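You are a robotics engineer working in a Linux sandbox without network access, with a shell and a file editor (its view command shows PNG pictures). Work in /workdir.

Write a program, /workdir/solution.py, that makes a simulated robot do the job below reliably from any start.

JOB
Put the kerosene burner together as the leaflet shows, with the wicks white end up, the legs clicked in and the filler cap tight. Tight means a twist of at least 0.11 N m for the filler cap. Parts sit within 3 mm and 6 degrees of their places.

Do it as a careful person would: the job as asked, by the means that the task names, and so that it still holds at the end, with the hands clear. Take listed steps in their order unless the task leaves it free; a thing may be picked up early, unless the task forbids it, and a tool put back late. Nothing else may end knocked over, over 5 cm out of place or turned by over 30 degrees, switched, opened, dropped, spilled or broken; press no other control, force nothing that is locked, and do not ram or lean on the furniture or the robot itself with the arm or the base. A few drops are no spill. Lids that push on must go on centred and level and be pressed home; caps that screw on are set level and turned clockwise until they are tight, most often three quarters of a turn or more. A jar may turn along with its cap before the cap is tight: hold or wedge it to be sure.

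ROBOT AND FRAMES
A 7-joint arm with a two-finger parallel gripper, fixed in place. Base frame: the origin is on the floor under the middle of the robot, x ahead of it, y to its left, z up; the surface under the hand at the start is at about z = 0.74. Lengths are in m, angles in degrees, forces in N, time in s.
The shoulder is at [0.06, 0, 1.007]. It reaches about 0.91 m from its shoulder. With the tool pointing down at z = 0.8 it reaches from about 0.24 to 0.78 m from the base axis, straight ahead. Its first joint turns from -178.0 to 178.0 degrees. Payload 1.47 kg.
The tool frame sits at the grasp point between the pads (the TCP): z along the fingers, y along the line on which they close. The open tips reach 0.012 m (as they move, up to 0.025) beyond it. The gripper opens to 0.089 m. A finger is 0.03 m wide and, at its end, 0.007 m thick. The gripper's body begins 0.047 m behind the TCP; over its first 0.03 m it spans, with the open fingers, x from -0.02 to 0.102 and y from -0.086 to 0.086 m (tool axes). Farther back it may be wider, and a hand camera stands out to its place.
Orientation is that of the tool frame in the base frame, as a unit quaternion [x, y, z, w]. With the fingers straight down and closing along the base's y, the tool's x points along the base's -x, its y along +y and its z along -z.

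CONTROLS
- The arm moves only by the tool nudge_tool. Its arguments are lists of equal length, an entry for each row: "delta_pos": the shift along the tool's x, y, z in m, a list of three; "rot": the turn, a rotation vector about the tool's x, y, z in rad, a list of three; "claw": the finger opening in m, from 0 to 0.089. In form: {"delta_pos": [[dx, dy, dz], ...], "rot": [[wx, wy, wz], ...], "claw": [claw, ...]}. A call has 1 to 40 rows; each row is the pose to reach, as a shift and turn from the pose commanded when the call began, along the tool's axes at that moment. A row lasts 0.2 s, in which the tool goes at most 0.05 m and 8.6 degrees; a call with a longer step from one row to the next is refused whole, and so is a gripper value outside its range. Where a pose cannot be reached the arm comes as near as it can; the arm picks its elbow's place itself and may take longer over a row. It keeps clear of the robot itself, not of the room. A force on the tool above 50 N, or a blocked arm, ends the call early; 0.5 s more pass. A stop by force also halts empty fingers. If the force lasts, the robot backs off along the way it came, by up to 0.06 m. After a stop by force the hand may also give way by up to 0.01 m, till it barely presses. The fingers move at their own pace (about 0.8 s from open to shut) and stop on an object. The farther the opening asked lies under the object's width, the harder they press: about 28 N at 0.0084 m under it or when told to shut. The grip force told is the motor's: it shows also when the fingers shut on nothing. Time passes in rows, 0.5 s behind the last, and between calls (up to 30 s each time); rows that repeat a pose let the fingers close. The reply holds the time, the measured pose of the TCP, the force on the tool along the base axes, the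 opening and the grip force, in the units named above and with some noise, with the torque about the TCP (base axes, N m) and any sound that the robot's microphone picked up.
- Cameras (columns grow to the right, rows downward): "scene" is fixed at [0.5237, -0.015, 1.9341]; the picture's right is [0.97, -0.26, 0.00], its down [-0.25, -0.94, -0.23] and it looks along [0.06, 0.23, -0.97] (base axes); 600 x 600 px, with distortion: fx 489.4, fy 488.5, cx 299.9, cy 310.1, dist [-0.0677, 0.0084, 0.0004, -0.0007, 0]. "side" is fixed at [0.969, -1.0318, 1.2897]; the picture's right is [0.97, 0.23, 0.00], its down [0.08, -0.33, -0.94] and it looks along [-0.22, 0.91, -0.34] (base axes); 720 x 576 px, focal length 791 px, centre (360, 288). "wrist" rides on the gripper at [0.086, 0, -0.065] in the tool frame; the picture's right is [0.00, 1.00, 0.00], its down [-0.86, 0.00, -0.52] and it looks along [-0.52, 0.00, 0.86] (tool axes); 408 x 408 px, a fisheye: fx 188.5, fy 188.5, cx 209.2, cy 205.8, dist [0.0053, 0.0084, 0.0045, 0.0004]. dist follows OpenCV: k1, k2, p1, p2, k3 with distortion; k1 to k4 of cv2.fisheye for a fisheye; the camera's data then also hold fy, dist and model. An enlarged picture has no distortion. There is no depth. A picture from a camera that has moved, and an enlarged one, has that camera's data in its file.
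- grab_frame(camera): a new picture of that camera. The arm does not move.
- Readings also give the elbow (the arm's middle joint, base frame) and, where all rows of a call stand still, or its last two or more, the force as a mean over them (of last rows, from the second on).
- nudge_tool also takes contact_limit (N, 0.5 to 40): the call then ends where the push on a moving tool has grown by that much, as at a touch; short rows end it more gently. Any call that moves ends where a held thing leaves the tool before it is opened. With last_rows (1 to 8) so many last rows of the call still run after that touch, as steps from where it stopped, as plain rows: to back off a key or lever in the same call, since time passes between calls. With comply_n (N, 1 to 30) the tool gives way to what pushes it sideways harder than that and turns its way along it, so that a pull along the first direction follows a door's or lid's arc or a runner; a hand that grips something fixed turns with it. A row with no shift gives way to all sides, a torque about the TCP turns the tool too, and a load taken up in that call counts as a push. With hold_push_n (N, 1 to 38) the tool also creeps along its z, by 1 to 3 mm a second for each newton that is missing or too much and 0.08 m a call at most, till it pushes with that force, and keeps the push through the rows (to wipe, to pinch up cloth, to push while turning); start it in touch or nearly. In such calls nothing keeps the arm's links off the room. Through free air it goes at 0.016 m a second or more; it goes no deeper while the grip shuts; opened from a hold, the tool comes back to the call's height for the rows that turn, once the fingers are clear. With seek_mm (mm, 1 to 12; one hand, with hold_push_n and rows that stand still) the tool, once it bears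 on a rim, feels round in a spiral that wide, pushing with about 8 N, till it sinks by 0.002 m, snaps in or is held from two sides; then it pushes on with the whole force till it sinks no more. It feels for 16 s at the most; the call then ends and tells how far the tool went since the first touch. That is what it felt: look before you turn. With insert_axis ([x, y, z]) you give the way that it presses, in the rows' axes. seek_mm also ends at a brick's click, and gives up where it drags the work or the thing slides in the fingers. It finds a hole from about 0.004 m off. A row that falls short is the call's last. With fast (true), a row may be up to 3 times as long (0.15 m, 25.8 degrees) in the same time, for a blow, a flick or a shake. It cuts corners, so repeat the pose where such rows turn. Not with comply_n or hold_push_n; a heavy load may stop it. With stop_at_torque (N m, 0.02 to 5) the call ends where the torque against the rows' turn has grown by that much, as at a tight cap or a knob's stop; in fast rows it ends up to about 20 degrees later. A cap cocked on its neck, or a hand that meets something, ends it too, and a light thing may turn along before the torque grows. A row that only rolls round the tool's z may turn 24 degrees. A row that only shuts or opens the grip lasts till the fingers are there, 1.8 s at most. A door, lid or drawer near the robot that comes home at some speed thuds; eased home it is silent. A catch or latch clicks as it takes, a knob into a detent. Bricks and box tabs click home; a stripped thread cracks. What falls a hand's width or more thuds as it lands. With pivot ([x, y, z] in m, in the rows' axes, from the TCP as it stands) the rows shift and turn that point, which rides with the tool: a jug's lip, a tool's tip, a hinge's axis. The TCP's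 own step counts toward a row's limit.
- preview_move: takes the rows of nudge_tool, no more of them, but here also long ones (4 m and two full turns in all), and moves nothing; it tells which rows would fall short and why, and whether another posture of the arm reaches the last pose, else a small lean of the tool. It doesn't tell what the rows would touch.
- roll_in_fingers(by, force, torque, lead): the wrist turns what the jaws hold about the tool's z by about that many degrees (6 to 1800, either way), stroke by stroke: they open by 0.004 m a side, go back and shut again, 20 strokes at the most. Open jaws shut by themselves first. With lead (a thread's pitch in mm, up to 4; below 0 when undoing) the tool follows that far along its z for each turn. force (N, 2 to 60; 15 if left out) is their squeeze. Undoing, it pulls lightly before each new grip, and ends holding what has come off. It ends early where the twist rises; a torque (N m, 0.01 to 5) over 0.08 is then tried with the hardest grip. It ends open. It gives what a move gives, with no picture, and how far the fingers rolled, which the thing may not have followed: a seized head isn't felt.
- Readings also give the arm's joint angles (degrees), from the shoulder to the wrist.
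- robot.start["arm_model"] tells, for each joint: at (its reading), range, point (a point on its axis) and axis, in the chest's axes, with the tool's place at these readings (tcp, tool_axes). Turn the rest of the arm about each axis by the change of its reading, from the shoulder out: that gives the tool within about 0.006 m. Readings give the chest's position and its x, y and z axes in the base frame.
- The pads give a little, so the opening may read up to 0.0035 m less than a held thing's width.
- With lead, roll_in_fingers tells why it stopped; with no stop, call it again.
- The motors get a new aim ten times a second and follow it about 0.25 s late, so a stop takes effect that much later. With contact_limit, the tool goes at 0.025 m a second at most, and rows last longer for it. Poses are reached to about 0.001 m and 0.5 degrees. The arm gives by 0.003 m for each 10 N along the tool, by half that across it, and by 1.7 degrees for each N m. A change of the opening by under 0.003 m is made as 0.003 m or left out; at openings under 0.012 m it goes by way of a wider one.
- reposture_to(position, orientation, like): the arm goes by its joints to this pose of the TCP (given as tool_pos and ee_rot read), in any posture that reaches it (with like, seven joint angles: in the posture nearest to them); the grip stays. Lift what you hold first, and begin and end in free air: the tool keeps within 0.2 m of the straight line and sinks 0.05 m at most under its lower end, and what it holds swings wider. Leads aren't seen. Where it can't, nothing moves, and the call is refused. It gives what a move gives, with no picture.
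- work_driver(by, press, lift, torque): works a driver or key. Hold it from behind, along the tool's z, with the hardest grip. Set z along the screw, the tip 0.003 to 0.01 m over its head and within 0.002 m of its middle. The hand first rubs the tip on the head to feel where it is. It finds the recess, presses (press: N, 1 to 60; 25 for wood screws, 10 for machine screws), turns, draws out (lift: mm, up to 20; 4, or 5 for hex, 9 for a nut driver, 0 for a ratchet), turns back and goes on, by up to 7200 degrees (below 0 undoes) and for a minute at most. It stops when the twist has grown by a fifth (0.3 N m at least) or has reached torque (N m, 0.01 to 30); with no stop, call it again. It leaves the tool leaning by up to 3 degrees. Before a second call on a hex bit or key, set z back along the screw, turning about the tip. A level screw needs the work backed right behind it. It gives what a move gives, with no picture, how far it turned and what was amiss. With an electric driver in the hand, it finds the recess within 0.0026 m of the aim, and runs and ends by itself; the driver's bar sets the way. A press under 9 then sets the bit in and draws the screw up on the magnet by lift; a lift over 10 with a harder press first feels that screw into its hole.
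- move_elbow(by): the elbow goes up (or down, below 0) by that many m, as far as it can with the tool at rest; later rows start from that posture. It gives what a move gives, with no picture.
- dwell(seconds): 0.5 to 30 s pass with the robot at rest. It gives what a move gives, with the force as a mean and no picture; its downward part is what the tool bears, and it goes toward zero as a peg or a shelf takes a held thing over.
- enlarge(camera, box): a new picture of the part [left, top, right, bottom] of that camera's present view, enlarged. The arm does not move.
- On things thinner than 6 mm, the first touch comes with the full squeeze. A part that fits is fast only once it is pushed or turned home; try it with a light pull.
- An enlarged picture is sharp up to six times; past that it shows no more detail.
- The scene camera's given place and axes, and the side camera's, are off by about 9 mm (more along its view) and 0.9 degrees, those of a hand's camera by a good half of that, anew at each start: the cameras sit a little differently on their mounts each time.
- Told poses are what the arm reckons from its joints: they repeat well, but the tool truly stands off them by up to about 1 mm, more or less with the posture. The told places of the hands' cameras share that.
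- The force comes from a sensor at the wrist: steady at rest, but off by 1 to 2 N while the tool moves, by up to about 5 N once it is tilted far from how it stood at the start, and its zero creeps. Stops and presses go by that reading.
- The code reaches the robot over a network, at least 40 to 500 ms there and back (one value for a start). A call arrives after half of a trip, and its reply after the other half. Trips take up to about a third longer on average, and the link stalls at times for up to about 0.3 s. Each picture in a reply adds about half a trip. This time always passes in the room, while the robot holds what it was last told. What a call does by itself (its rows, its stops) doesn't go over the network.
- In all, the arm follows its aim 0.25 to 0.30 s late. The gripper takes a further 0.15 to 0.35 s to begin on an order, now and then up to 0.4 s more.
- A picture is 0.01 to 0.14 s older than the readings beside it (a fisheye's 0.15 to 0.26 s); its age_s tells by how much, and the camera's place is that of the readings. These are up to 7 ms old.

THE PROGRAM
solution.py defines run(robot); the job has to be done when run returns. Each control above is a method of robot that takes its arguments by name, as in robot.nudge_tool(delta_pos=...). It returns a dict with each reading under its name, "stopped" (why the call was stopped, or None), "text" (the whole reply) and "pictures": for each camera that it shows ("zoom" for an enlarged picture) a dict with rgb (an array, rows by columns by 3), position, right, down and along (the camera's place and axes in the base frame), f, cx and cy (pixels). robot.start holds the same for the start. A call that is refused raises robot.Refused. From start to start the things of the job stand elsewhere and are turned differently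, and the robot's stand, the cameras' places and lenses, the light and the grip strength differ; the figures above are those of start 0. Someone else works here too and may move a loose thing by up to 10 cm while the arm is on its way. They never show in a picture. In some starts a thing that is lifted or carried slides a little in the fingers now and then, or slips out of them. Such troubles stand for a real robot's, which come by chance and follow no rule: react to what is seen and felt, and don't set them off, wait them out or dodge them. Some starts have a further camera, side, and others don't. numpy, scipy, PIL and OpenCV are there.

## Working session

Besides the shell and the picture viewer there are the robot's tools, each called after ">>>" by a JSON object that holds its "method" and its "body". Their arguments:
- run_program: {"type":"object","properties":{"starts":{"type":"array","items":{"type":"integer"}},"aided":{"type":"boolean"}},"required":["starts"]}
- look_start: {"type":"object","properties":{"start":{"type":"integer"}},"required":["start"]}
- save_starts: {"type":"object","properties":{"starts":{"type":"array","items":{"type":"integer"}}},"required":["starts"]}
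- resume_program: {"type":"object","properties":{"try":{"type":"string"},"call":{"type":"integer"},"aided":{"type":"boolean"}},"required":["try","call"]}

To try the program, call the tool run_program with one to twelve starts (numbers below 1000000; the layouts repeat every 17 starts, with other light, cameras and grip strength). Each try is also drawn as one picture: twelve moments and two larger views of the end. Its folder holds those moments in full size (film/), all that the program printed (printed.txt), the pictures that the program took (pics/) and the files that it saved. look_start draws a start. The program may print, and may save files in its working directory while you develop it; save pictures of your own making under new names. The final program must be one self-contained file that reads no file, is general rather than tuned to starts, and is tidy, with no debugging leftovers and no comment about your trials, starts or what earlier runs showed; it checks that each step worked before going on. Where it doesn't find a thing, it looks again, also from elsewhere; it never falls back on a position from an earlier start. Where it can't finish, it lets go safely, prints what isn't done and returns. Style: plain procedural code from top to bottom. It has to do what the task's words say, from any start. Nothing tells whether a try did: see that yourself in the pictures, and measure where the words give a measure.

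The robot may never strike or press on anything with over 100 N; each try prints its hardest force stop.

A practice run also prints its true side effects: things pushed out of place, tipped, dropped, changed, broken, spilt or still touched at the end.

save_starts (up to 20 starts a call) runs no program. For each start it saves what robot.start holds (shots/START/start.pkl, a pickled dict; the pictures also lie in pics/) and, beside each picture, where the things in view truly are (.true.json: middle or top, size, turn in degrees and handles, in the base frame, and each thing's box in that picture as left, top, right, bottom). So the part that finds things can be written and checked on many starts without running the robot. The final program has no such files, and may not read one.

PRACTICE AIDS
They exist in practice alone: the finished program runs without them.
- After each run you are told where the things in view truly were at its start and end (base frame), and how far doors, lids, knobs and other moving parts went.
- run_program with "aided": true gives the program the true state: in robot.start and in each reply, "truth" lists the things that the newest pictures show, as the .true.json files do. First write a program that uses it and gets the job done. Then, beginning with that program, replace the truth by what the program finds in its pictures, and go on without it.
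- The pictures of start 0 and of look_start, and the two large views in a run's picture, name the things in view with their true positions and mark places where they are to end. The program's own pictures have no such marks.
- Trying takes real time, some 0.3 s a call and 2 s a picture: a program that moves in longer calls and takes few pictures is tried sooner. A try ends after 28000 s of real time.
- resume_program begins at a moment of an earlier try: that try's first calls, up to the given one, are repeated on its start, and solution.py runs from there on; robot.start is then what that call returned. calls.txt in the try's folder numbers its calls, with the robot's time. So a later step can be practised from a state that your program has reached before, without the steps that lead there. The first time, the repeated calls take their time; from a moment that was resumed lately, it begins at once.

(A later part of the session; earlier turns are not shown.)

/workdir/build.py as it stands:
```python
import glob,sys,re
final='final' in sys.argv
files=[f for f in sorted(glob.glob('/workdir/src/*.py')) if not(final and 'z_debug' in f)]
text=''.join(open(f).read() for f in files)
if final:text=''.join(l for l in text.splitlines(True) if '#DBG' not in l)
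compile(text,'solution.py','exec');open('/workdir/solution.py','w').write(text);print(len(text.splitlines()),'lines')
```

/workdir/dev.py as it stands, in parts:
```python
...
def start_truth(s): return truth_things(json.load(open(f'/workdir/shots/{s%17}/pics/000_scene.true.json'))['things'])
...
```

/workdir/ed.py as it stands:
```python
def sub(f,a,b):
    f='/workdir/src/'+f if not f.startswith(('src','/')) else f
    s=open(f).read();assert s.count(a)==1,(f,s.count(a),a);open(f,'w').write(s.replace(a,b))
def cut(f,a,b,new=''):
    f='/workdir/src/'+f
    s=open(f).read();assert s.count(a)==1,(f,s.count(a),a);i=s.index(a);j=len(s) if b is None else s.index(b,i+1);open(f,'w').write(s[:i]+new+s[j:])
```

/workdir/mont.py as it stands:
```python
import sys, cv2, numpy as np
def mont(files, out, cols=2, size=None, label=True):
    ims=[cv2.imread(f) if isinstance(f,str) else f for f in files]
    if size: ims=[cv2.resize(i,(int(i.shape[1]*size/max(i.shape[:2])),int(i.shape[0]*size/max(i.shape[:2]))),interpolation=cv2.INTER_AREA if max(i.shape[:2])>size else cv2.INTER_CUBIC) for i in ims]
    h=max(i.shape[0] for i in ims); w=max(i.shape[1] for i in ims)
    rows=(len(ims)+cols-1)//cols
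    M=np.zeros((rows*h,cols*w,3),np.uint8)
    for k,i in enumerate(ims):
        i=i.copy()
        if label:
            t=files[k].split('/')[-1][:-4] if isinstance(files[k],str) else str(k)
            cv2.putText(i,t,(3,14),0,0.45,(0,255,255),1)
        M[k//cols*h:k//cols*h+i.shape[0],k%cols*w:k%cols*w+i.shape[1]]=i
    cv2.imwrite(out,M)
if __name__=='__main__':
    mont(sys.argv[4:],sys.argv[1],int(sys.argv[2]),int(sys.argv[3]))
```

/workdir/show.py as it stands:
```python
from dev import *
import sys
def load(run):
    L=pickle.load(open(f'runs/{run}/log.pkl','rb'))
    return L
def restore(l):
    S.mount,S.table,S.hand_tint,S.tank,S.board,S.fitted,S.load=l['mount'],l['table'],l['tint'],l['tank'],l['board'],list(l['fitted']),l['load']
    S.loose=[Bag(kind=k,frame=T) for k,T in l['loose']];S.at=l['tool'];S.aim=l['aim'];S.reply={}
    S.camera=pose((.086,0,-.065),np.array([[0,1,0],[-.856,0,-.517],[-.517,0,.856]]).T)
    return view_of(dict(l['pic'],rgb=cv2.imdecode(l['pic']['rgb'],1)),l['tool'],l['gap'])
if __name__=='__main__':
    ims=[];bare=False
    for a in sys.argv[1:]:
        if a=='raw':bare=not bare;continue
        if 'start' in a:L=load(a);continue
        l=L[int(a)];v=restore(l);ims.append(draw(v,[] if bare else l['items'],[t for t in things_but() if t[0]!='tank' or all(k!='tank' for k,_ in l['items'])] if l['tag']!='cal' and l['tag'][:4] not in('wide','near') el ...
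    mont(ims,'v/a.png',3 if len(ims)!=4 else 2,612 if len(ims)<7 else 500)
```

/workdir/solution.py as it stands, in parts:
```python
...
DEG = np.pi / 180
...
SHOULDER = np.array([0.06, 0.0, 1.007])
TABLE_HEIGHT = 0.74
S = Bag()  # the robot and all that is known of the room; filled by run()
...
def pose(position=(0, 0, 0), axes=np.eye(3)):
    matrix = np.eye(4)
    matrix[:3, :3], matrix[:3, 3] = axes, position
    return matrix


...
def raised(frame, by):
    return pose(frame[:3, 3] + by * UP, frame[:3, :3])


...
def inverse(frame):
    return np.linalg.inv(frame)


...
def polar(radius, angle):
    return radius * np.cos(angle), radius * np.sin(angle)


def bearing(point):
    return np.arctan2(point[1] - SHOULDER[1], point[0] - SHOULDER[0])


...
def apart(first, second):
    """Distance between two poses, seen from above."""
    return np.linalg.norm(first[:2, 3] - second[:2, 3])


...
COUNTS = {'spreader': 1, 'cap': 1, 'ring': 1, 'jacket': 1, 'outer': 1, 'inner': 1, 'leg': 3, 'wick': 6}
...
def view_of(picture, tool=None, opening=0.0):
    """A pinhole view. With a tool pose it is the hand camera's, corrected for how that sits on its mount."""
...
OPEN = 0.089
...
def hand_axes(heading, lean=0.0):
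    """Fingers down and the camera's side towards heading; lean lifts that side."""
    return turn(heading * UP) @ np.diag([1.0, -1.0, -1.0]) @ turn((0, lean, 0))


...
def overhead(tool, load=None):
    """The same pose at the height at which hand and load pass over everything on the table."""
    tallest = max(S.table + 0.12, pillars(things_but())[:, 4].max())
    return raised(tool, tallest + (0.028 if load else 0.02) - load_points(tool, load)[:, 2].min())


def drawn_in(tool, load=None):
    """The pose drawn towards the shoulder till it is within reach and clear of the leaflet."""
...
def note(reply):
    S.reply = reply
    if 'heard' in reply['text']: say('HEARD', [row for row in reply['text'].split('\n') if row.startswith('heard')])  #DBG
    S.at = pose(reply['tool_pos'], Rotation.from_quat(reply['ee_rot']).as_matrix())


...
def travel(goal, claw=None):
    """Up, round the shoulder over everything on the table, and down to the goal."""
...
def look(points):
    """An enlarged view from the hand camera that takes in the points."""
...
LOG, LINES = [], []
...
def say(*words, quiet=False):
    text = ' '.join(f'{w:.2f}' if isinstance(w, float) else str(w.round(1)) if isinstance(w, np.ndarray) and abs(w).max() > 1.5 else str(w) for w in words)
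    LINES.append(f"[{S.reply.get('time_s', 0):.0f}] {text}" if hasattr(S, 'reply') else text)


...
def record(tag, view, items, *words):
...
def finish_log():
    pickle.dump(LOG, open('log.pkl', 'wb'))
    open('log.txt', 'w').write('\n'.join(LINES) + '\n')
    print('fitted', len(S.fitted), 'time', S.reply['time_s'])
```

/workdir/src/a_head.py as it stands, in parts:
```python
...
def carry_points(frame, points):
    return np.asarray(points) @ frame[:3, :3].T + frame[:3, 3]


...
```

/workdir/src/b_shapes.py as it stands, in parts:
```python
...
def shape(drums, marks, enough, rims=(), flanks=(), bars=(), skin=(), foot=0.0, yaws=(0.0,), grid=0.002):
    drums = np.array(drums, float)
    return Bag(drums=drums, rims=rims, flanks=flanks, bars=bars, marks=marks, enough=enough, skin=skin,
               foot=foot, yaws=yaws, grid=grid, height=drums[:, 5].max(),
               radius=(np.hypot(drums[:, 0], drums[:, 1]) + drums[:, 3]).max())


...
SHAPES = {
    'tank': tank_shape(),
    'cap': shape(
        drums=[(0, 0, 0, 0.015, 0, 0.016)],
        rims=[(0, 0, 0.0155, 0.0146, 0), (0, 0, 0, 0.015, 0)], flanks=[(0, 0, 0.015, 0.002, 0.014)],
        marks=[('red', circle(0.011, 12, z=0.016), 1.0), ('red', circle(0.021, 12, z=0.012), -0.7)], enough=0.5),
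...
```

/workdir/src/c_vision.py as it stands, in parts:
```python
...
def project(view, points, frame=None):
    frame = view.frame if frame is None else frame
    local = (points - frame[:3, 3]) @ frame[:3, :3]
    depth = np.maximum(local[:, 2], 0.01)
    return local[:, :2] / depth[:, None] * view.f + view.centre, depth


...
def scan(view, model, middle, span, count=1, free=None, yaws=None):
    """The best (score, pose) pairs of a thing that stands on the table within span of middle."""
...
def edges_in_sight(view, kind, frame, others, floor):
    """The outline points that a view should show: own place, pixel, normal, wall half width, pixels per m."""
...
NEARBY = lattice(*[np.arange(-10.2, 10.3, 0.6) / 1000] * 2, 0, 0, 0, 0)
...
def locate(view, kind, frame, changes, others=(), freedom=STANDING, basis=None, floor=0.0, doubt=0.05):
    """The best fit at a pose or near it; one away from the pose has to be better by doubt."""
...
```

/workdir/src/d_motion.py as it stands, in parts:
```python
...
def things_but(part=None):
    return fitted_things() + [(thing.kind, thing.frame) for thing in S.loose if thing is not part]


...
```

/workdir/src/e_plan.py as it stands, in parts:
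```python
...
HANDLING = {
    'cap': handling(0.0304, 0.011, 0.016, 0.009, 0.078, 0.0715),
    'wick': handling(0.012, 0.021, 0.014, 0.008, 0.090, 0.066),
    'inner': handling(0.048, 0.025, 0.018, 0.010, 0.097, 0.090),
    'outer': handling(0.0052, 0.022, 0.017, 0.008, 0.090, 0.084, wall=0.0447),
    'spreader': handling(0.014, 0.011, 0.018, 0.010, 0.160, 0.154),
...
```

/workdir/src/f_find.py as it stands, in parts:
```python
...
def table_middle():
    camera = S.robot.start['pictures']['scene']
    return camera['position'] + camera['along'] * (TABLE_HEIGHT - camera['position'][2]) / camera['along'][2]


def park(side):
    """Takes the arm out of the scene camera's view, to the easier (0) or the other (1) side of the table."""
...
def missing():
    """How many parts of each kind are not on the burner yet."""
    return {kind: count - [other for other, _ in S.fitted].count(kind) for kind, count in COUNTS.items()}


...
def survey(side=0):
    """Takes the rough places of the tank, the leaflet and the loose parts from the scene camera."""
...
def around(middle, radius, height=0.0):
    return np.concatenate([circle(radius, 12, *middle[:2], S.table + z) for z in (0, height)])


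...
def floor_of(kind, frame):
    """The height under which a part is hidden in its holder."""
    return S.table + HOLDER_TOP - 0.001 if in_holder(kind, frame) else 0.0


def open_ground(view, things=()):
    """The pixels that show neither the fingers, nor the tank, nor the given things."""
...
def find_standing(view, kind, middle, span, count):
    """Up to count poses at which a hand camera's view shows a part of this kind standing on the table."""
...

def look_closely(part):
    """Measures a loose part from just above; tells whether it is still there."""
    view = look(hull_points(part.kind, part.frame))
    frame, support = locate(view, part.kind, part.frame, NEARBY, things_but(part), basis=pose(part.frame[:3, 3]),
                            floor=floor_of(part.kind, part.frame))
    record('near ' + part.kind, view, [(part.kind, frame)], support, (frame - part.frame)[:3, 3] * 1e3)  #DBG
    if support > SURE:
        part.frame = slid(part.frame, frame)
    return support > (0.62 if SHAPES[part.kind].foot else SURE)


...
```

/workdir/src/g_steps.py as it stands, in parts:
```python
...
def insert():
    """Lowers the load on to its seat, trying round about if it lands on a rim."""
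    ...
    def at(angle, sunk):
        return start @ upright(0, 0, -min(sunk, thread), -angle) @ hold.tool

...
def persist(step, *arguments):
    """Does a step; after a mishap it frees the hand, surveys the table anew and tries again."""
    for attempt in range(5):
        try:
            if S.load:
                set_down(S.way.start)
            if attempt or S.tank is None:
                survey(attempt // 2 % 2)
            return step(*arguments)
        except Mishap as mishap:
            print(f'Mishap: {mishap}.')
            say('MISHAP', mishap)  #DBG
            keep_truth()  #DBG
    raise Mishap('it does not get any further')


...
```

```bash
cd /workdir && cat dev.py | head -30; cat > t_leaf.py <<'EOF'
from dev import *
import glob
ims=[]
seen={}
for f in sorted(glob.glob('runs/02*_start*/log.pkl')+glob.glob('runs/018_start*/log.pkl')):
    s=int(f.split('start')[1].split('/')[0])
    L=pickle.load(open(f,'rb'))
    sc=L[0];v=Bag(**sc['view']);img=cv2.imdecode(v.image,1)
    board=[l for l in L if l['tag']=='cal'][0]['board']
    P=carry_points(board,[(-.22,.14,.265),(.22,.14,.265),(.22,0,0),(-.22,0,0)])
    px=project(v,P)[0].astype(np.float32)
    inside=((px>0)&(px<img.shape[0])).all(axis=1).sum()
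    H=cv2.getPerspectiveTransform(px,np.float32([(0,0),(480,0),(480,330),(0,330)]))
    out=cv2.warpPerspective(img,H,(480,330),flags=cv2.INTER_CUBIC)
    cv2.putText(out,f'{s} L{s%17}',(3,20),0,.6,(255,0,0),2)
    if s%17 not in seen or inside>seen[s%17][0]:seen[s%17]=(inside,out)
ims=[seen[k][1] for k in sorted(seen)]
while len(ims)%4:ims.append(ims[0]*0)
cv2.imwrite('v/a.png',np.vstack([np.hstack(ims[i:i+4]) for i in range(0,len(ims),4)])[...,::-1])
print(len(seen))
EOF
python3 t_leaf.py
```

```text
import glob,pickle,json,cv2,numpy as np,time
from mont import mont
np.set_printoptions(precision=4,suppress=True,linewidth=200)
exec(''.join(open(f).read() for f in sorted(glob.glob('/workdir/src/*.py'))))
def reset(): S.homes=[];S.load=None;S.mount=np.eye(4);S.table=.74;S.hand_tint=None
reset()
KIND={'kerosene tank':'tank','filler cap':'cap','wick tube':'wick','inner flame tube':'inner','outer flame tube':'outer','flame spreader':'spreader','burner jacket':'jacket','burner leg':'leg','pot ring':'ring'}
def truth_things(T):
    out=[]
    for t in T:
        if t['name'] not in KIND:continue
        k=KIND[t['name']];y=np.radians(t['yaw']);c=np.array(t['centre'][:2])
        if k=='tank':c=c+.004*np.array([-np.sin(y),np.cos(y)])
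        out.append((k,upright(*c,t['foot_top_z'][0],y)))
    return out
def start_truth(s): return truth_things(json.load(open(f'/workdir/shots/{s%17}/pics/000_scene.true.json'))['things'])
def draw(view,items,others=(),k=2,text='',floor=0):
    im=cv2.resize(cv2.cvtColor(np.clip(view.image,0,255).astype(np.uint8),cv2.COLOR_RGB2BGR),None,fx=k,fy=k,interpolation=cv2.INTER_CUBIC)
    for n,(kind,T) in enumerate(items):
        P=carry_points(T,outline(kind,T,view)[0]);P=P[~hidden(P,view,list(items)+list(others))&(P[:,2]>floor)]
        for u in (project(view,P)[0]+.5)*k-.5:
            if abs(u).max()<5000:cv2.circle(im,(int(u[0]*16),int(u[1]*16)),16,[(0,255,0),(255,0,255),(0,255,255)][n%3],-1,cv2.LINE_AA,4)
    cv2.putText(im,text,(3,30),0,.55,(0,255,255),2)
    return im
17
```

View /workdir/v/a.png

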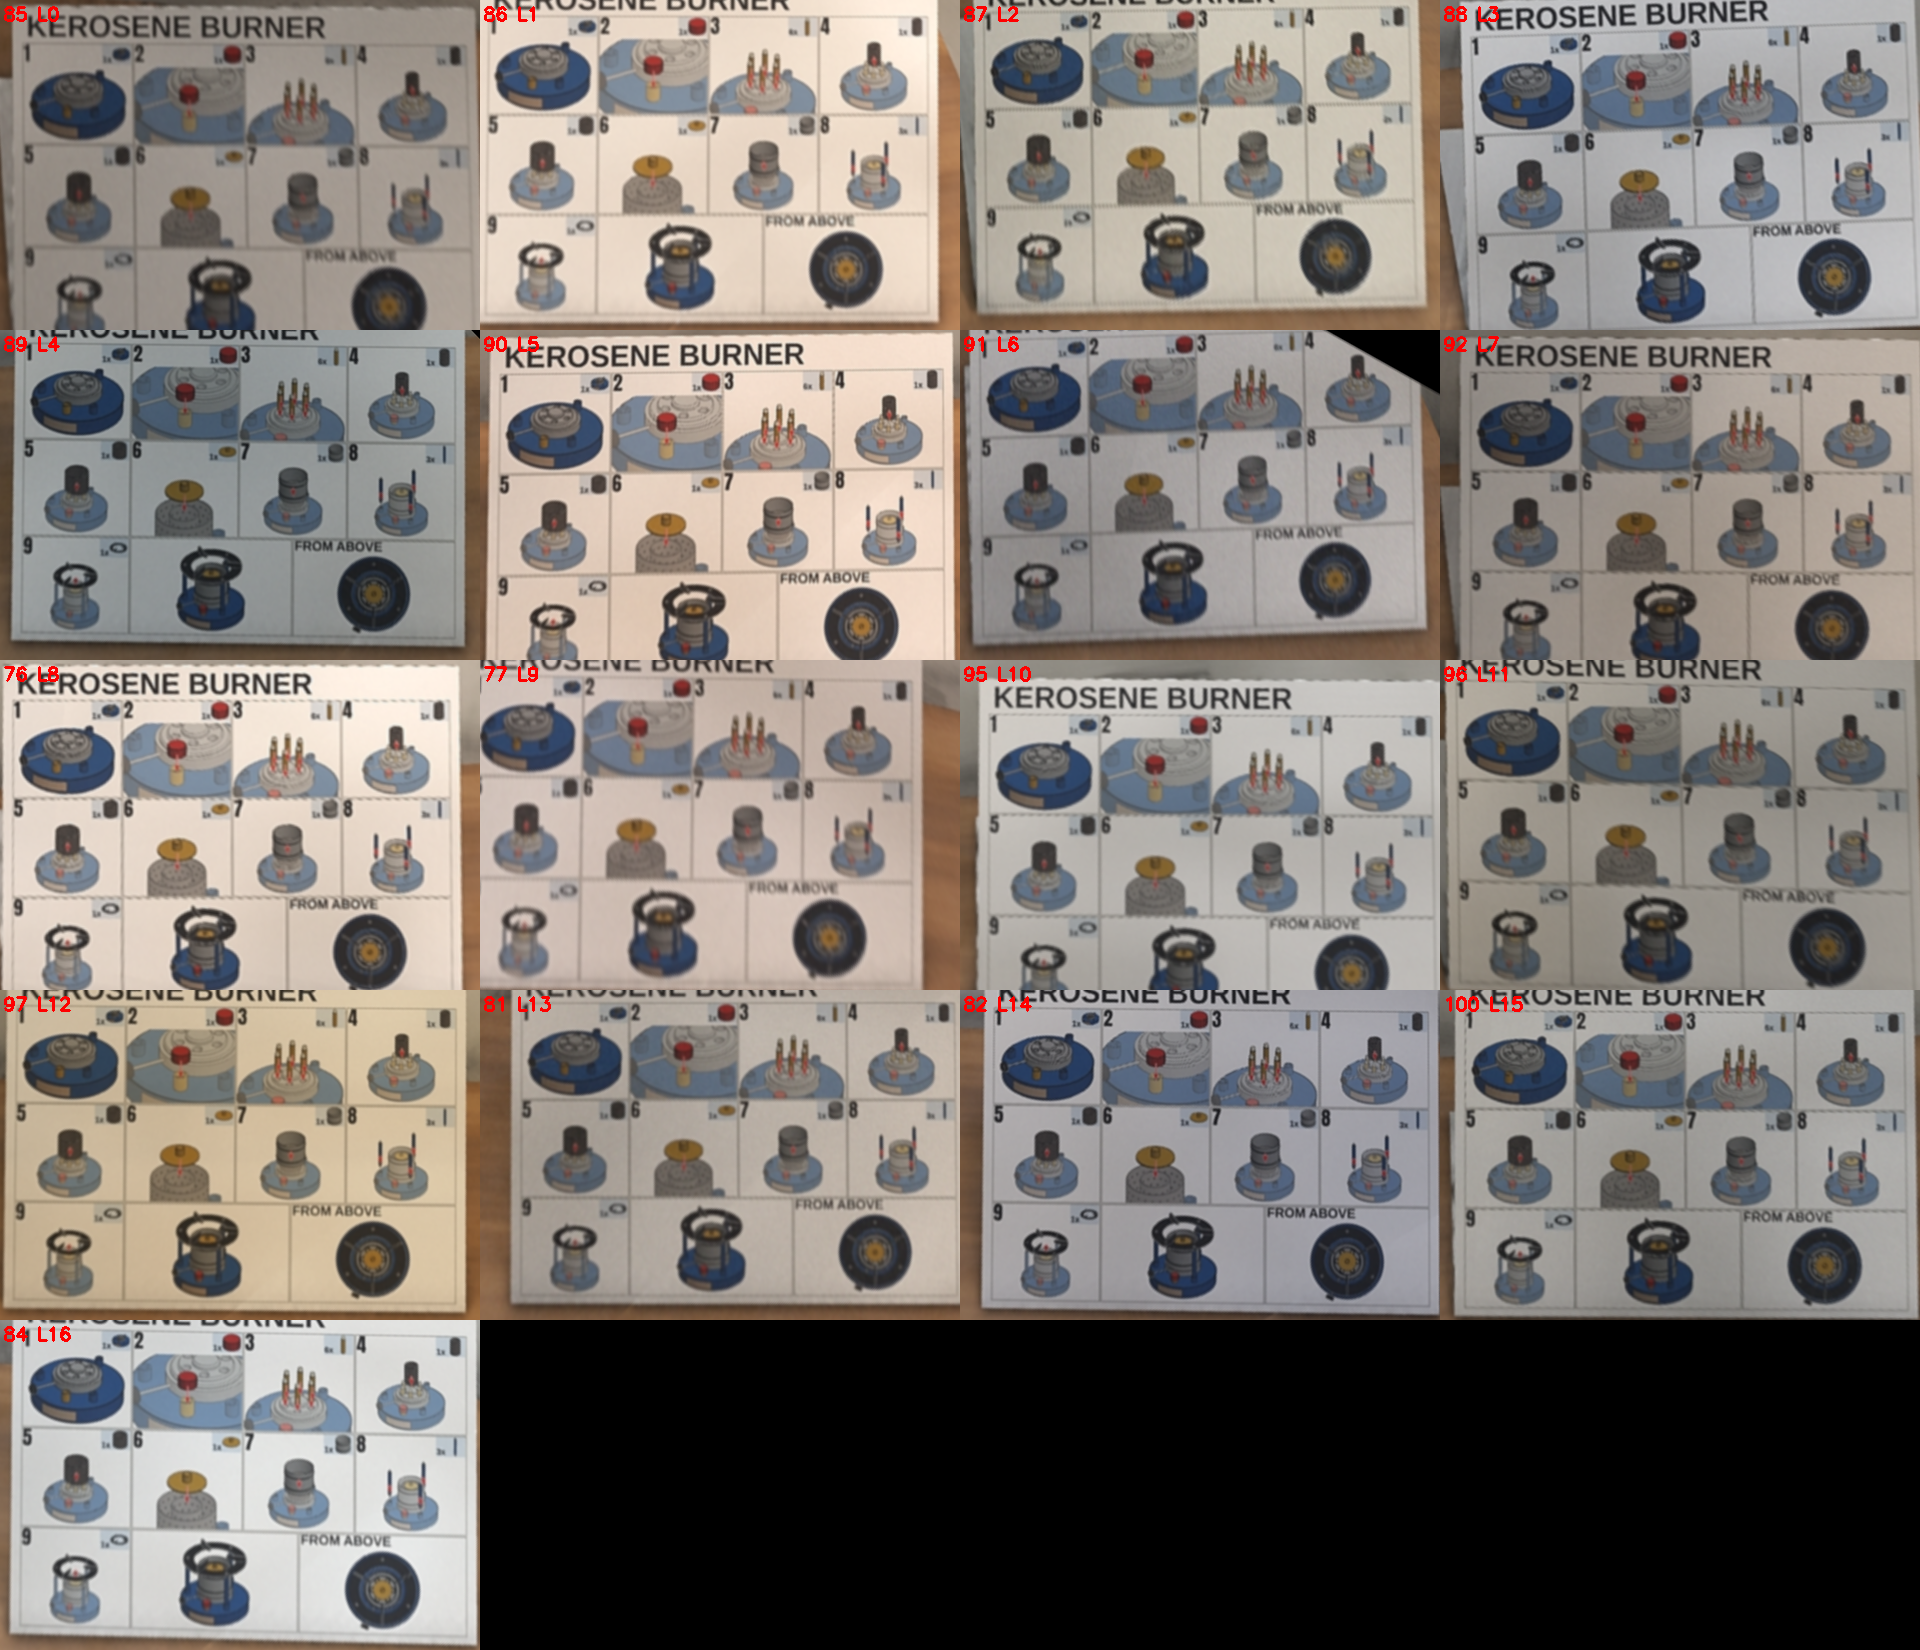

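```bash
cd /workdir && cat > /tmp/e2.py <<'EOF'
import sys; sys.path.insert(0,'/workdir')
from ed import *
sub('f_find.py',"""def look_closely(part):""","""def search_table():
    \"\"\"Looks the table over with the hand camera for standing parts that the scene camera does not show.\"\"\"
    stops = [(0.76, side) for side in range(-54, 55, 18)] + [(0.48, side) for side in range(56, -57, -28)]
    for radius, side in stops:
        kinds = [thing.kind for thing in S.loose]
        lacking = {kind: count for kind, count in missing().items() if count > kinds.count(kind)}
        if not lacking:
            return
        heading = bearing(table_middle()) + side * DEG
        spot = np.array([*(SHOULDER[:2] + polar(radius, heading)), S.table])
        travel(drawn_in(raised(overhead(pose(spot, hand_axes(heading))), 0.04)), OPEN)
        view = look(around(spot, 0.19))
        for kind, count in lacking.items():
            S.loose += [Bag(kind=kind, frame=frame) for frame in find_standing(view, kind, spot, 0.18, count)
                        if all(apart(frame, thing.frame) > 0.025 for thing in S.loose)]
        record('sweep', view, [(thing.kind, thing.frame) for thing in S.loose])  #DBG


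def look_closely(part):""")
sub('g_steps.py',"""                survey(attempt // 2 % 2)
            return step(*arguments)
        except Mishap as mishap:""","""                survey(attempt // 2 % 2)
            if attempt > 1 and S.hand_tint is not None:
                search_table()
            return step(*arguments)
        except (Mishap, S.robot.Refused) as mishap:""")
sub('g_steps.py',"""    except Mishap as mishap:
        print(f'The hand is not clear""","""    except (Mishap, robot.Refused) as mishap:
        print(f'The hand is not clear""")
EOF
python3 /tmp/e2.py && python3 build.py && cat > x_sweep.py <<'EOF'


def run(robot):
    vars(S).update(robot=robot, mount=np.eye(4), scene_error=np.eye(4), table=TABLE_HEIGHT, hand_tint=None,
                   tank=None, board=None, loose=[], fitted=[], homes=[], load=None, claw=OPEN, tight=False)
    note(robot.start)
    S.aim = S.at.copy()
    S.camera = inverse(S.at) @ view_of(robot.start['pictures']['wrist']).told
    persist(learn_camera)
    old, S.loose = S.loose, []
    park(1)
    search_table()
    for kind in COUNTS:
        a = [t for t in old if t.kind == kind]; b = [t for t in S.loose if t.kind == kind]
        say(kind, len(a), len(b), [round(min(apart(t.frame, o.frame) for o in a) * 1e3) for t in b])
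    print(' | '.join(l.split('] ', 1)[1] for l in LINES[-8:]))
    finish_log()
EOF
cat x_sweep.py >> solution.py
```

```text
1836 lines
```

>>> {"method": "run_program", "body": {"starts": [91,92,93,95,99], "aided": true}}

```text
start 91: the program ran to its end; ended at 98 s after 42 calls; force stops 0; side effects: none; picture: runs/021_start91/film.png
truly, at the start (base frame, m): kerosene tank middle [0.642, -0.172, 0.788], turned 83.0 degrees; wick tube middle [0.449, 0.092, 0.771], turned -90.0 degrees; wick tube middle [0.448, 0.05, 0.771], turned -90.0 degrees; wick tube middle [0.448, 0.008, 0.771], turned -90.0 degrees; wick tube middle [0.491, 0.092, 0.771], turned -90.0 degrees; wick tube middle [0.49, 0.05, 0.771], turned -90.0 degrees; wick tube middle [0.49, 0.008, 0.771], turned -90.0 degrees; inner flame tube middle [0.495, 0.259, 0.775], turned -135.0 degrees; outer flame tube middle [0.747, 0.056, 0.778], turned 180.0 degrees; burner jacket middle [0.631, 0.22, 0.788], turned 72.0 degrees; flame spreader middle [0.479, -0.654, 0.752], turned -16.0 degrees; pot ring middle [0.679, -0.489, 0.756], turned -93.0 degrees; burner leg middle [0.497, -0.352, 0.813], turned -92.0 degrees; burner leg middle [0.495, -0.402, 0.813], turned -92.0 degrees; burner leg middle [0.493, -0.452, 0.813], turned -92.0 degrees; filler cap middle [0.448, -0.54, 0.748], turned 89.0 degrees
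truly, at the end (base frame, m): kerosene tank middle [0.642, -0.172, 0.788], turned 83.0 degrees; wick tube middle [0.449, 0.092, 0.771], turned -90.0 degrees; wick tube middle [0.448, 0.05, 0.771], turned -90.0 degrees; wick tube middle [0.448, 0.008, 0.771], turned -90.0 degrees; wick tube middle [0.491, 0.092, 0.771], turned -90.0 degrees; wick tube middle [0.49, 0.05, 0.771], turned -90.0 degrees; wick tube middle [0.49, 0.008, 0.771], turned -90.0 degrees; inner flame tube middle [0.495, 0.259, 0.775], turned -135.0 degrees; outer flame tube middle [0.747, 0.056, 0.778], turned 180.0 degrees; burner jacket middle [0.631, 0.22, 0.788], turned 72.0 degrees; flame spreader middle [0.479, -0.654, 0.752], turned -16.0 degrees; pot ring middle [0.679, -0.489, 0.756], turned -93.0 degrees; burner leg middle [0.497, -0.352, 0.813], turned -92.0 degrees; burner leg middle [0.495, -0.402, 0.813], turned -92.0 degrees; burner leg middle [0.493, -0.452, 0.813], turned -92.0 degrees; filler cap middle [0.448, -0.54, 0.748], turned 89.0 degrees
spreader 1 1 [3] | cap 1 1 [2] | ring 1 1 [1] | jacket 1 1 [5] | outer 1 1 [6] | inner 1 1 [5] | leg 3 4 [2, 2, 428, 392] | wick 6 7 [211, 178, 3, 3, 4, 4, 3]
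fitted 0 time 97.7

start 92: the program ran to its end; ended at 111 s after 49 calls; force stops 0; side effects: none; picture: runs/021_start92/film.png
truly, at the start (base frame, m): kerosene tank middle [0.415, 0.405, 0.788], turned 130.0 degrees; wick tube middle [0.201, 0.58, 0.771], turned -65.0 degrees; wick tube middle [0.219, 0.542, 0.771], turned -65.0 degrees; wick tube middle [0.236, 0.504, 0.771], turned -65.0 degrees; wick tube middle [0.239, 0.598, 0.771], turned -65.0 degrees; wick tube middle [0.257, 0.56, 0.771], turned -65.0 degrees; wick tube middle [0.274, 0.522, 0.771], turned -65.0 degrees; inner flame tube middle [0.033, 0.518, 0.775], turned -25.0 degrees; outer flame tube middle [0.345, 0.64, 0.778], turned -33.0 degrees; burner jacket middle [0.087, 0.666, 0.788], turned 8.0 degrees; flame spreader middle [0.645, 0.037, 0.752], turned 64.0 degrees; pot ring middle [0.713, 0.237, 0.756], turned -41.0 degrees; burner leg middle [0.485, 0.192, 0.813], turned -47.0 degrees; burner leg middle [0.519, 0.156, 0.813], turned -47.0 degrees; burner leg middle [0.553, 0.119, 0.813], turned -47.0 degrees; filler cap middle [0.563, -0.009, 0.748], turned 32.0 degrees
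truly, at the end (base frame, m): kerosene tank middle [0.415, 0.405, 0.788], turned 130.0 degrees; wick tube middle [0.201, 0.58, 0.771], turned -65.0 degrees; wick tube middle [0.219, 0.542, 0.771], turned -65.0 degrees; wick tube middle [0.236, 0.504, 0.771], turned -65.0 degrees; wick tube middle [0.239, 0.598, 0.771], turned -65.0 degrees; wick tube middle [0.257, 0.56, 0.771], turned -65.0 degrees; wick tube middle [0.274, 0.522, 0.771], turned -65.0 degrees; inner flame tube middle [0.033, 0.518, 0.775], turned -25.0 degrees; outer flame tube middle [0.345, 0.64, 0.778], turned -33.0 degrees; burner jacket middle [0.087, 0.666, 0.788], turned 8.0 degrees; flame spreader middle [0.645, 0.037, 0.752], turned 64.0 degrees; pot ring middle [0.713, 0.237, 0.756], turned -41.0 degrees; burner leg middle [0.485, 0.192, 0.813], turned -47.0 degrees; burner leg middle [0.519, 0.156, 0.813], turned -47.0 degrees; burner leg middle [0.553, 0.119, 0.813], turned -47.0 degrees; filler cap middle [0.563, -0.009, 0.748], turned 32.0 degrees
spreader 1 1 [3] | cap 1 1 [2] | ring 1 1 [2] | jacket 1 1 [6] | outer 1 1 [4] | inner 1 1 [5] | leg 3 3 [5, 6, 3] | wick 6 6 [2, 3, 4, 88, 157, 70]
fitted 0 time 110.6

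start 93: the program ran to its end; ended at 113 s after 45 calls; force stops 0; side effects: none; picture: runs/021_start93/film.png
truly, at the start (base frame, m): kerosene tank middle [0.526, 0.18, 0.788], turned -43.0 degrees; wick tube middle [0.302, 0.317, 0.771], turned -36.0 degrees; wick tube middle [0.336, 0.292, 0.771], turned -36.0 degrees; wick tube middle [0.37, 0.267, 0.771], turned -36.0 degrees; wick tube middle [0.327, 0.351, 0.771], turned -36.0 degrees; wick tube middle [0.361, 0.326, 0.771], turned -36.0 degrees; wick tube middle [0.395, 0.301, 0.771], turned -36.0 degrees; inner flame tube middle [0.266, 0.442, 0.775], turned -28.0 degrees; outer flame tube middle [0.587, 0.45, 0.778], turned 128.0 degrees; burner jacket middle [0.35, 0.616, 0.788], turned -164.0 degrees; flame spreader middle [0.782, -0.19, 0.752], turned 11.0 degrees; pot ring middle [0.832, 0.044, 0.756], turned 64.0 degrees; burner leg middle [0.574, -0.062, 0.813], turned -26.0 degrees; burner leg middle [0.619, -0.084, 0.813], turned -26.0 degrees; burner leg middle [0.664, -0.106, 0.813], turned -26.0 degrees; filler cap middle [0.429, 0.042, 0.748], turned -81.0 degrees
truly, at the end (base frame, m): kerosene tank middle [0.526, 0.18, 0.788], turned -43.0 degrees; wick tube middle [0.302, 0.317, 0.771], turned -36.0 degrees; wick tube middle [0.336, 0.292, 0.771], turned -36.0 degrees; wick tube middle [0.37, 0.267, 0.771], turned -36.0 degrees; wick tube middle [0.327, 0.351, 0.771], turned -36.0 degrees; wick tube middle [0.361, 0.326, 0.771], turned -36.0 degrees; wick tube middle [0.395, 0.301, 0.771], turned -36.0 degrees; inner flame tube middle [0.266, 0.442, 0.775], turned -28.0 degrees; outer flame tube middle [0.587, 0.45, 0.778], turned 128.0 degrees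; burner jacket middle [0.35, 0.616, 0.788], turned -164.0 degrees; flame spreader middle [0.782, -0.19, 0.752], turned 11.0 degrees; pot ring middle [0.832, 0.044, 0.756], turned 64.0 degrees; burner leg middle [0.574, -0.062, 0.813], turned -26.0 degrees; burner leg middle [0.619, -0.084, 0.813], turned -26.0 degrees; burner leg middle [0.664, -0.106, 0.813], turned -26.0 degrees; filler cap middle [0.429, 0.042, 0.748], turned -81.0 degrees
spreader 1 1 [8] | cap 1 1 [4] | ring 1 1 [6] | jacket 1 1 [4] | outer 1 1 [4] | inner 1 1 [1] | leg 3 3 [2, 20, 662] | wick 6 10 [212, 224, 301, 82, 5, 4, 5, 5, 6, 4]
fitted 0 time 113.1

start 95: the program ran to its end; ended at 114 s after 46 calls; force stops 0; side effects: none; picture: runs/021_start95/film.png
truly, at the start (base frame, m): kerosene tank middle [0.634, -0.304, 0.788], turned -168.0 degrees; wick tube middle [0.502, 0.133, 0.771], turned -106.0 degrees; wick tube middle [0.49, 0.093, 0.771], turned -106.0 degrees; wick tube middle [0.479, 0.052, 0.771], turned -106.0 degrees; wick tube middle [0.542, 0.122, 0.771], turned -106.0 degrees; wick tube middle [0.531, 0.081, 0.771], turned -106.0 degrees; wick tube middle [0.519, 0.041, 0.771], turned -106.0 degrees; inner flame tube middle [0.458, 0.208, 0.775], turned -177.0 degrees; outer flame tube middle [0.688, -0.085, 0.778], turned -97.0 degrees; burner jacket middle [0.692, 0.197, 0.788], turned -152.0 degrees; flame spreader middle [0.425, -0.666, 0.752], turned -53.0 degrees; pot ring middle [0.598, -0.632, 0.756], turned 179.0 degrees; burner leg middle [0.412, -0.427, 0.813], turned -93.0 degrees; burner leg middle [0.409, -0.477, 0.813], turned -93.0 degrees; burner leg middle [0.406, -0.527, 0.813], turned -93.0 degrees; filler cap middle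 [0.454, -0.149, 0.748], turned -69.0 degrees
truly, at the end (base frame, m): kerosene tank middle [0.634, -0.304, 0.788], turned -168.0 degrees; wick tube middle [0.502, 0.133, 0.771], turned -106.0 degrees; wick tube middle [0.49, 0.093, 0.771], turned -106.0 degrees; wick tube middle [0.479, 0.052, 0.771], turned -106.0 degrees; wick tube middle [0.542, 0.122, 0.771], turned -106.0 degrees; wick tube middle [0.531, 0.081, 0.771], turned -106.0 degrees; wick tube middle [0.519, 0.041, 0.771], turned -106.0 degrees; inner flame tube middle [0.458, 0.208, 0.775], turned -177.0 degrees; outer flame tube middle [0.688, -0.085, 0.778], turned -97.0 degrees; burner jacket middle [0.692, 0.197, 0.788], turned -152.0 degrees; flame spreader middle [0.425, -0.666, 0.752], turned -53.0 degrees; pot ring middle [0.598, -0.632, 0.756], turned 179.0 degrees; burner leg middle [0.412, -0.427, 0.813], turned -93.0 degrees; burner leg middle [0.409, -0.477, 0.813], turned -93.0 degrees; burner leg middle [0.406, -0.527, 0.813], turned -93.0 degrees; filler cap middle [0.454, -0.149, 0.748], turned -69.0 degrees
spreader 1 1 [2] | cap 1 1 [2] | ring 1 1 [3] | jacket 1 1 [6] | outer 1 1 [4] | inner 1 1 [6] | leg 3 3 [3, 3, 3] | wick 6 9 [211, 86, 178, 163, 3, 2, 2, 3, 2]
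fitted 0 time 113.5

start 99: the program ran to its end; ended at 114 s after 45 calls; force stops 0; side effects: none; picture: runs/021_start99/film.png
truly, at the start (base frame, m): kerosene tank middle [0.667, 0.152, 0.788], turned -42.0 degrees; wick tube middle [0.354, 0.298, 0.771], turned -43.0 degrees; wick tube middle [0.385, 0.269, 0.771], turned -43.0 degrees; wick tube middle [0.415, 0.24, 0.771], turned -43.0 degrees; wick tube middle [0.383, 0.328, 0.771], turned -43.0 degrees; wick tube middle [0.414, 0.299, 0.771], turned -43.0 degrees; wick tube middle [0.444, 0.27, 0.771], turned -43.0 degrees; inner flame tube middle [0.24, 0.337, 0.775], turned 74.0 degrees; outer flame tube middle [0.722, 0.4, 0.778], turned 178.0 degrees; burner jacket middle [0.494, 0.556, 0.788], turned -6.0 degrees; flame spreader middle [0.875, -0.263, 0.752], turned -98.0 degrees; pot ring middle [0.926, -0.028, 0.756], turned -40.0 degrees; burner leg middle [0.692, -0.092, 0.813], turned -37.0 degrees; burner leg middle [0.732, -0.122, 0.813], turned -37.0 degrees; burner leg middle [0.772, -0.152, 0.813], turned -37.0 degrees; filler cap middle [0.529, 0.026, 0.748], turned -140.0 degrees
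truly, at the end (base frame, m): kerosene tank middle [0.667, 0.152, 0.788], turned -42.0 degrees; wick tube middle [0.354, 0.298, 0.771], turned -43.0 degrees; wick tube middle [0.385, 0.269, 0.771], turned -43.0 degrees; wick tube middle [0.415, 0.24, 0.771], turned -43.0 degrees; wick tube middle [0.383, 0.328, 0.771], turned -43.0 degrees; wick tube middle [0.414, 0.299, 0.771], turned -43.0 degrees; wick tube middle [0.444, 0.27, 0.771], turned -43.0 degrees; inner flame tube middle [0.24, 0.337, 0.775], turned 74.0 degrees; outer flame tube middle [0.722, 0.4, 0.778], turned 178.0 degrees; burner jacket middle [0.494, 0.556, 0.788], turned -6.0 degrees; flame spreader middle [0.875, -0.263, 0.752], turned -98.0 degrees; pot ring middle [0.926, -0.028, 0.756], turned -40.0 degrees; burner leg middle [0.692, -0.092, 0.813], turned -37.0 degrees; burner leg middle [0.732, -0.122, 0.813], turned -37.0 degrees; burner leg middle [0.772, -0.152, 0.813], turned -37.0 degrees; filler cap middle [0.529, 0.026, 0.748], turned -140.0 degrees
spreader 1 1 [4] | cap 1 1 [2] | ring 1 1 [2] | jacket 1 1 [8] | outer 1 1 [6] | inner 1 1 [5] | leg 3 3 [2, 2, 3] | wick 6 8 [214, 108, 5, 5, 6, 5, 3, 6]
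fitted 0 time 113.4
```

```bash
cd /workdir && cat > t_sw.py <<'EOF'
from show import *
import collections
res=collections.defaultdict(list)
def probe(view,kind,middle,span,count,true):
    others=[(o,f) for o,f in things_but() if o!=kind or f[2,3]>S.table+.03]
    for score,frame in scan(view,SHAPES[kind],middle,span,count+2,open_ground(view)):
        if score>.35*SHAPES[kind].enough and apart(frame,S.tank)>.11+SHAPES[kind].radius:
            f,s=locate(view,kind,frame,NEARBY,others,floor=floor_of(kind,frame),doubt=0)
            d=min(apart(f,t) for k,t in true if k==kind)
            if s>.4:res[kind,d<.01].append((round(float(s),2),round(score/SHAPES[kind].enough,2)))
for s in (91,92,93,95,99):
    L=load(f'021_start{s}');true=start_truth(s)
    stops = [(0.76, side) for side in range(-54, 55, 18)] + [(0.48, side) for side in range(56, -57, -28)]
    for l in [l for l in L if l['tag']=='sweep']:
        v=restore(l);S.loose=[]
        spot=np.array([*l['tool'][:2,3],S.table])
        for kind in ('wick','leg'):probe(v,kind,spot,.18,COUNTS[kind],true)
for k,v in res.items():print(k,len(v),sorted(v)[:30] if k[1] else sorted(v)[-30:])
EOF
python3 t_sw.py; grep -h "find wick" runs/020_start9[1-5]/log.txt | cut -c1-100 | head -14
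```

```text
('leg', np.False_) 39 [(0.42, 0.55), (0.42, 0.56), (0.42, 1.34), (0.42, 1.45), (0.43, 0.55), (0.43, 0.55), (0.43, 0.56), (0.43, 0.59), (0.43, 1.31), (0.43, 1.51), (0.44, 0.63), (0.44, 1.03), (0.45, 0.37), (0.45, 0.46), (0.45, 0.77), (0.45, 1.36), (0.46, 0.44), (0.46, 1.39), (0.47, 0.49), (0.47, 0.71), (0.47, 0.95), (0.48, 1.28), (0.5, 0.37), (0.51, 0.62), (0.53, 1.33), (0.53, 1.44), (0.54, 0.7), (0.57, 1.55), (0.6, 0.71), (0.66, 0.49)]
('leg', np.True_) 26 [(0.48, 0.83), (0.53, 0.78), (0.55, 1.68), (0.62, 1.03), (0.65, 1.82), (0.67, 1.09), (0.69, 1.14), (0.69, 1.68), (0.76, 1.2), (0.77, 1.77), (0.77, 1.81), (0.78, 1.79), (0.81, 1.15), (0.82, 1.91), (0.82, 1.94), (0.83, 1.84), (0.85, 1.62), (0.85, 1.67), (0.85, 1.95), (0.87, 1.87), (0.87, 1.9), (0.88, 1.09), (0.89, 1.73), (0.9, 1.85), (0.91, 2.04), (0.93, 2.04)]
('wick', np.False_) 6 [(0.41, 0.7), (0.41, 1.35), (0.41, 1.66), (0.44, 0.67), (0.45, 1.47), (0.49, 1.58)]
('wick', np.True_) 53 [(0.59, 1.7), (0.61, 2.13), (0.63, 1.97), (0.64, 1.97), (0.65, 1.8), (0.65, 2.08), (0.65, 2.17), (0.67, 2.05), (0.69, 2.03), (0.7, 2.18), (0.72, 2.1), (0.73, 1.86), (0.73, 2.05), (0.73, 2.09), (0.73, 2.2), (0.76, 2.03), (0.76, 2.03), (0.76, 2.08), (0.76, 2.08), (0.76, 2.09), (0.76, 2.11), (0.76, 2.11), (0.76, 2.12), (0.76, 2.16), (0.78, 1.81), (0.78, 2.0), (0.78, 2.05), (0.78, 2.09), (0.78, 2.1), (0.78, 2.11)]
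[200]   find wick [0.8, 0.76, 0.67, 0.73, 0.73, 0.69, 0.0, 0.0]
[240]   find wick [0.8, 0.73, 0.76, 0.76, 0.71, 0.05, 0.0]
[280]   find wick [0.73, 0.8, 0.76, 0.73, 0.0, 0.01]
[322]   find wick [0.73, 0.82, 0.81, 0.21, 0.16]
[363]   find wick [0.69, 0.62, 0.13, 0.15]
[406]   find wick [0.74, 0.0, 0.18]
[205]   find wick [0.73, 0.73, 0.73, 0.65, 0.65, 0.6, 0.0, 0.0]
[242]   find wick [0.78, 0.73, 0.76, 0.61, 0.59, 0.0, 0.05]
[282]   find wick [0.67, 0.63, 0.57, 0.6, 0.0, 0.0]
[321]   find wick [0.73, 0.78, 0.63, 0.13, 0.07]
[362]   find wick [0.71, 0.67, 0.0, 0.0]
[403]   find wick [0.78, 0.0, 0.0]
[199]   find wick [0.63, 0.65, 0.63, 0.69, 0.51, 0.63, 0.0, 0.0]
[244]   find wick [0.73, 0.62, 0.65, 0.76, 0.47, 0.0, 0.03]
```

```bash
cd /workdir && cat > t_sw.py <<'EOF'
from show import *
import collections
res=collections.defaultdict(list)
def probe(view,kind,middle,span,count,true):
    others=[(o,f) for o,f in things_but() if o!=kind or f[2,3]>S.table+.03]
    for score,frame in scan(view,SHAPES[kind],middle,span,count+2,open_ground(view)):
        if score>.35*SHAPES[kind].enough and apart(frame,S.tank)>.11+SHAPES[kind].radius:
            f,s=locate(view,kind,frame,NEARBY,others,floor=floor_of(kind,frame),doubt=0)
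            d=min(apart(f,t) for k,t in true if k==kind)
            n=len(edges_in_sight(view,kind,f,others,floor_of(kind,f))[0])
            near=min(true,key=lambda t:apart(f,t[1]))
            if s>.48:res[kind,bool(d<.01)].append((round(float(s),2),round(score/SHAPES[kind].enough,2),n)+((near[0],round(apart(f,near[1])*1e3)) if d>.01 else ()))
for s in (91,92,93,95,99):
    L=load(f'021_start{s}');true=start_truth(s)
    for l in [l for l in L if l['tag']=='sweep']:
        v=restore(l);S.loose=[t for t in S.loose if t.kind not in('wick','leg')]
        spot=np.array([*l['tool'][:2,3],S.table])
        r=np.linalg.norm(spot[:2]-SHOULDER[:2]);spot[:2]=SHOULDER[:2]+(spot[:2]-SHOULDER[:2])/r*(.76 if r>.55 else .48)
        for kind in ('wick','leg'):probe(v,kind,spot,.18,COUNTS[kind],true)
for k,v in res.items():print(k,len(v),sorted(v)[:12] if k[1] else sorted(v)[-24:])
EOF
python3 t_sw.py
```

```text
('leg', True) 22 [(0.54, 1.69, 70), (0.64, 1.09, 72), (0.65, 1.04, 30), (0.67, 1.82, 72), (0.69, 1.14, 31), (0.69, 1.68, 71), (0.76, 1.75, 71), (0.77, 0.6, 71), (0.8, 1.79, 41), (0.8, 1.96, 72), (0.82, 1.85, 73), (0.82, 1.91, 72)]
('wick', False) 18 [(0.5, 0.69, 8, 'outer', 55), (0.5, 1.12, 10, 'jacket', 34), (0.5, 1.2, 10, 'jacket', 83), (0.5, 1.32, 8, 'jacket', 77), (0.53, 0.93, 13, 'jacket', 52), (0.54, 0.73, 22, 'inner', 36), (0.54, 0.83, 9, 'outer', 56), (0.54, 1.34, 9, 'inner', 76), (0.54, 1.65, 9, 'wick', 69), (0.56, 0.97, 12, 'jacket', 70), (0.57, 0.73, 10, 'inner', 32), (0.57, 1.09, 10, 'jacket', 33), (0.57, 1.21, 10, 'jacket', 88), (0.58, 0.82, 8, 'jacket', 53), (0.58, 0.96, 8, 'jacket', 49), (0.58, 0.98, 15, 'jacket', 70), (0.6, 1.15, 11, 'jacket', 64), (0.69, 1.6, 12, 'inner', 66)]
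('wick', True) 48 [(0.61, 2.15, 45), (0.63, 1.72, 45), (0.63, 1.79, 45), (0.63, 2.08, 45), (0.64, 1.97, 45), (0.65, 1.97, 45), (0.65, 2.16, 45), (0.67, 2.04, 45), (0.71, 2.1, 45), (0.72, 2.19, 43), (0.73, 2.02, 45), (0.73, 2.03, 45)]
('leg', False) 10 [(0.49, 1.33, 35, 'leg', 33), (0.5, 0.7, 69, 'jacket', 58), (0.51, 0.64, 31, 'wick', 30), (0.51, 1.28, 53, 'leg', 23), (0.51, 1.35, 70, 'leg', 21), (0.53, 1.44, 71, 'leg', 20), (0.54, 1.56, 70, 'leg', 23), (0.59, 0.44, 22, 'inner', 18), (0.6, 0.49, 31, 'inner', 213), (0.6, 0.71, 36, 'wick', 21)]
```

```bash
cd /workdir && cat > t_np.py <<'EOF'
from show import *
import collections
res=collections.defaultdict(list)
for f in sorted(glob.glob('runs/020_start*/log.pkl')):
    L=pickle.load(open(f,'rb'))
    for l in L:
        t=l['tag'].split()
        if t[0] not in('near','seat','low','high','wide'):continue
        v=restore(l)
        for kind,frame in l['items']:
            if kind=='tank' or (t[0] in('low','high') and SHAPES[kind].radius<.02) or (t[0]=='wide' and kind!=t[1]):continue
            others=[(k,T) for k,T in things_but() if k!=kind or apart(T,frame)>.01]
            floor=floor_of(kind,frame) if t[0]!='seat' else (S.table+HANDLING[kind].entry)*(SHAPES[kind].foot>0)
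            res[l['tag']].append(len(edges_in_sight(v,kind,frame,others,floor)[0]))
for k,v in sorted(res.items()):print(k,sorted(v)[:4],end='; ')
EOF
python3 t_np.py
```

```text
high inner [72, 76, 76, 76]; high jacket [154, 160, 162, 162]; high outer [128, 130, 132, 134]; high ring [229, 230, 234, 253]; high spreader [45, 48, 48, 48]; low inner [72, 74, 76, 76]; low jacket [112, 121, 122, 123]; low outer [104, 106, 107, 108]; low ring [229, 231, 233, 261]; near cap [45, 46, 46, 46]; near inner [81, 82, 82, 82]; near jacket [172, 173, 173, 173]; near leg [70, 70, 70, 70]; near outer [153, 155, 156, 156]; near ring [253, 255, 256, 262]; near spreader [58, 62, 63, 63]; near wick [44, 44, 44, 44]; seat cap [45, 45, 45, 45]; seat inner [75, 76, 77, 77]; seat jacket [133, 133, 134, 134]; seat outer [122, 123, 125, 126]; seat ring [297, 297, 299, 299]; seat spreader [70, 70, 77, 78]; seat wick [42, 42, 42, 42]; wide cap [45, 45, 45, 46]; wide inner [84, 91, 92, 92]; wide jacket [196, 196, 196, 196]; wide leg [72, 72, 72, 72]; wide outer [175, 176, 176, 176]; wide ring [286, 311, 318, 318]; wide spreader [75, 81, 81, 81]; wide wick [44, 44, 44, 44]; 
```

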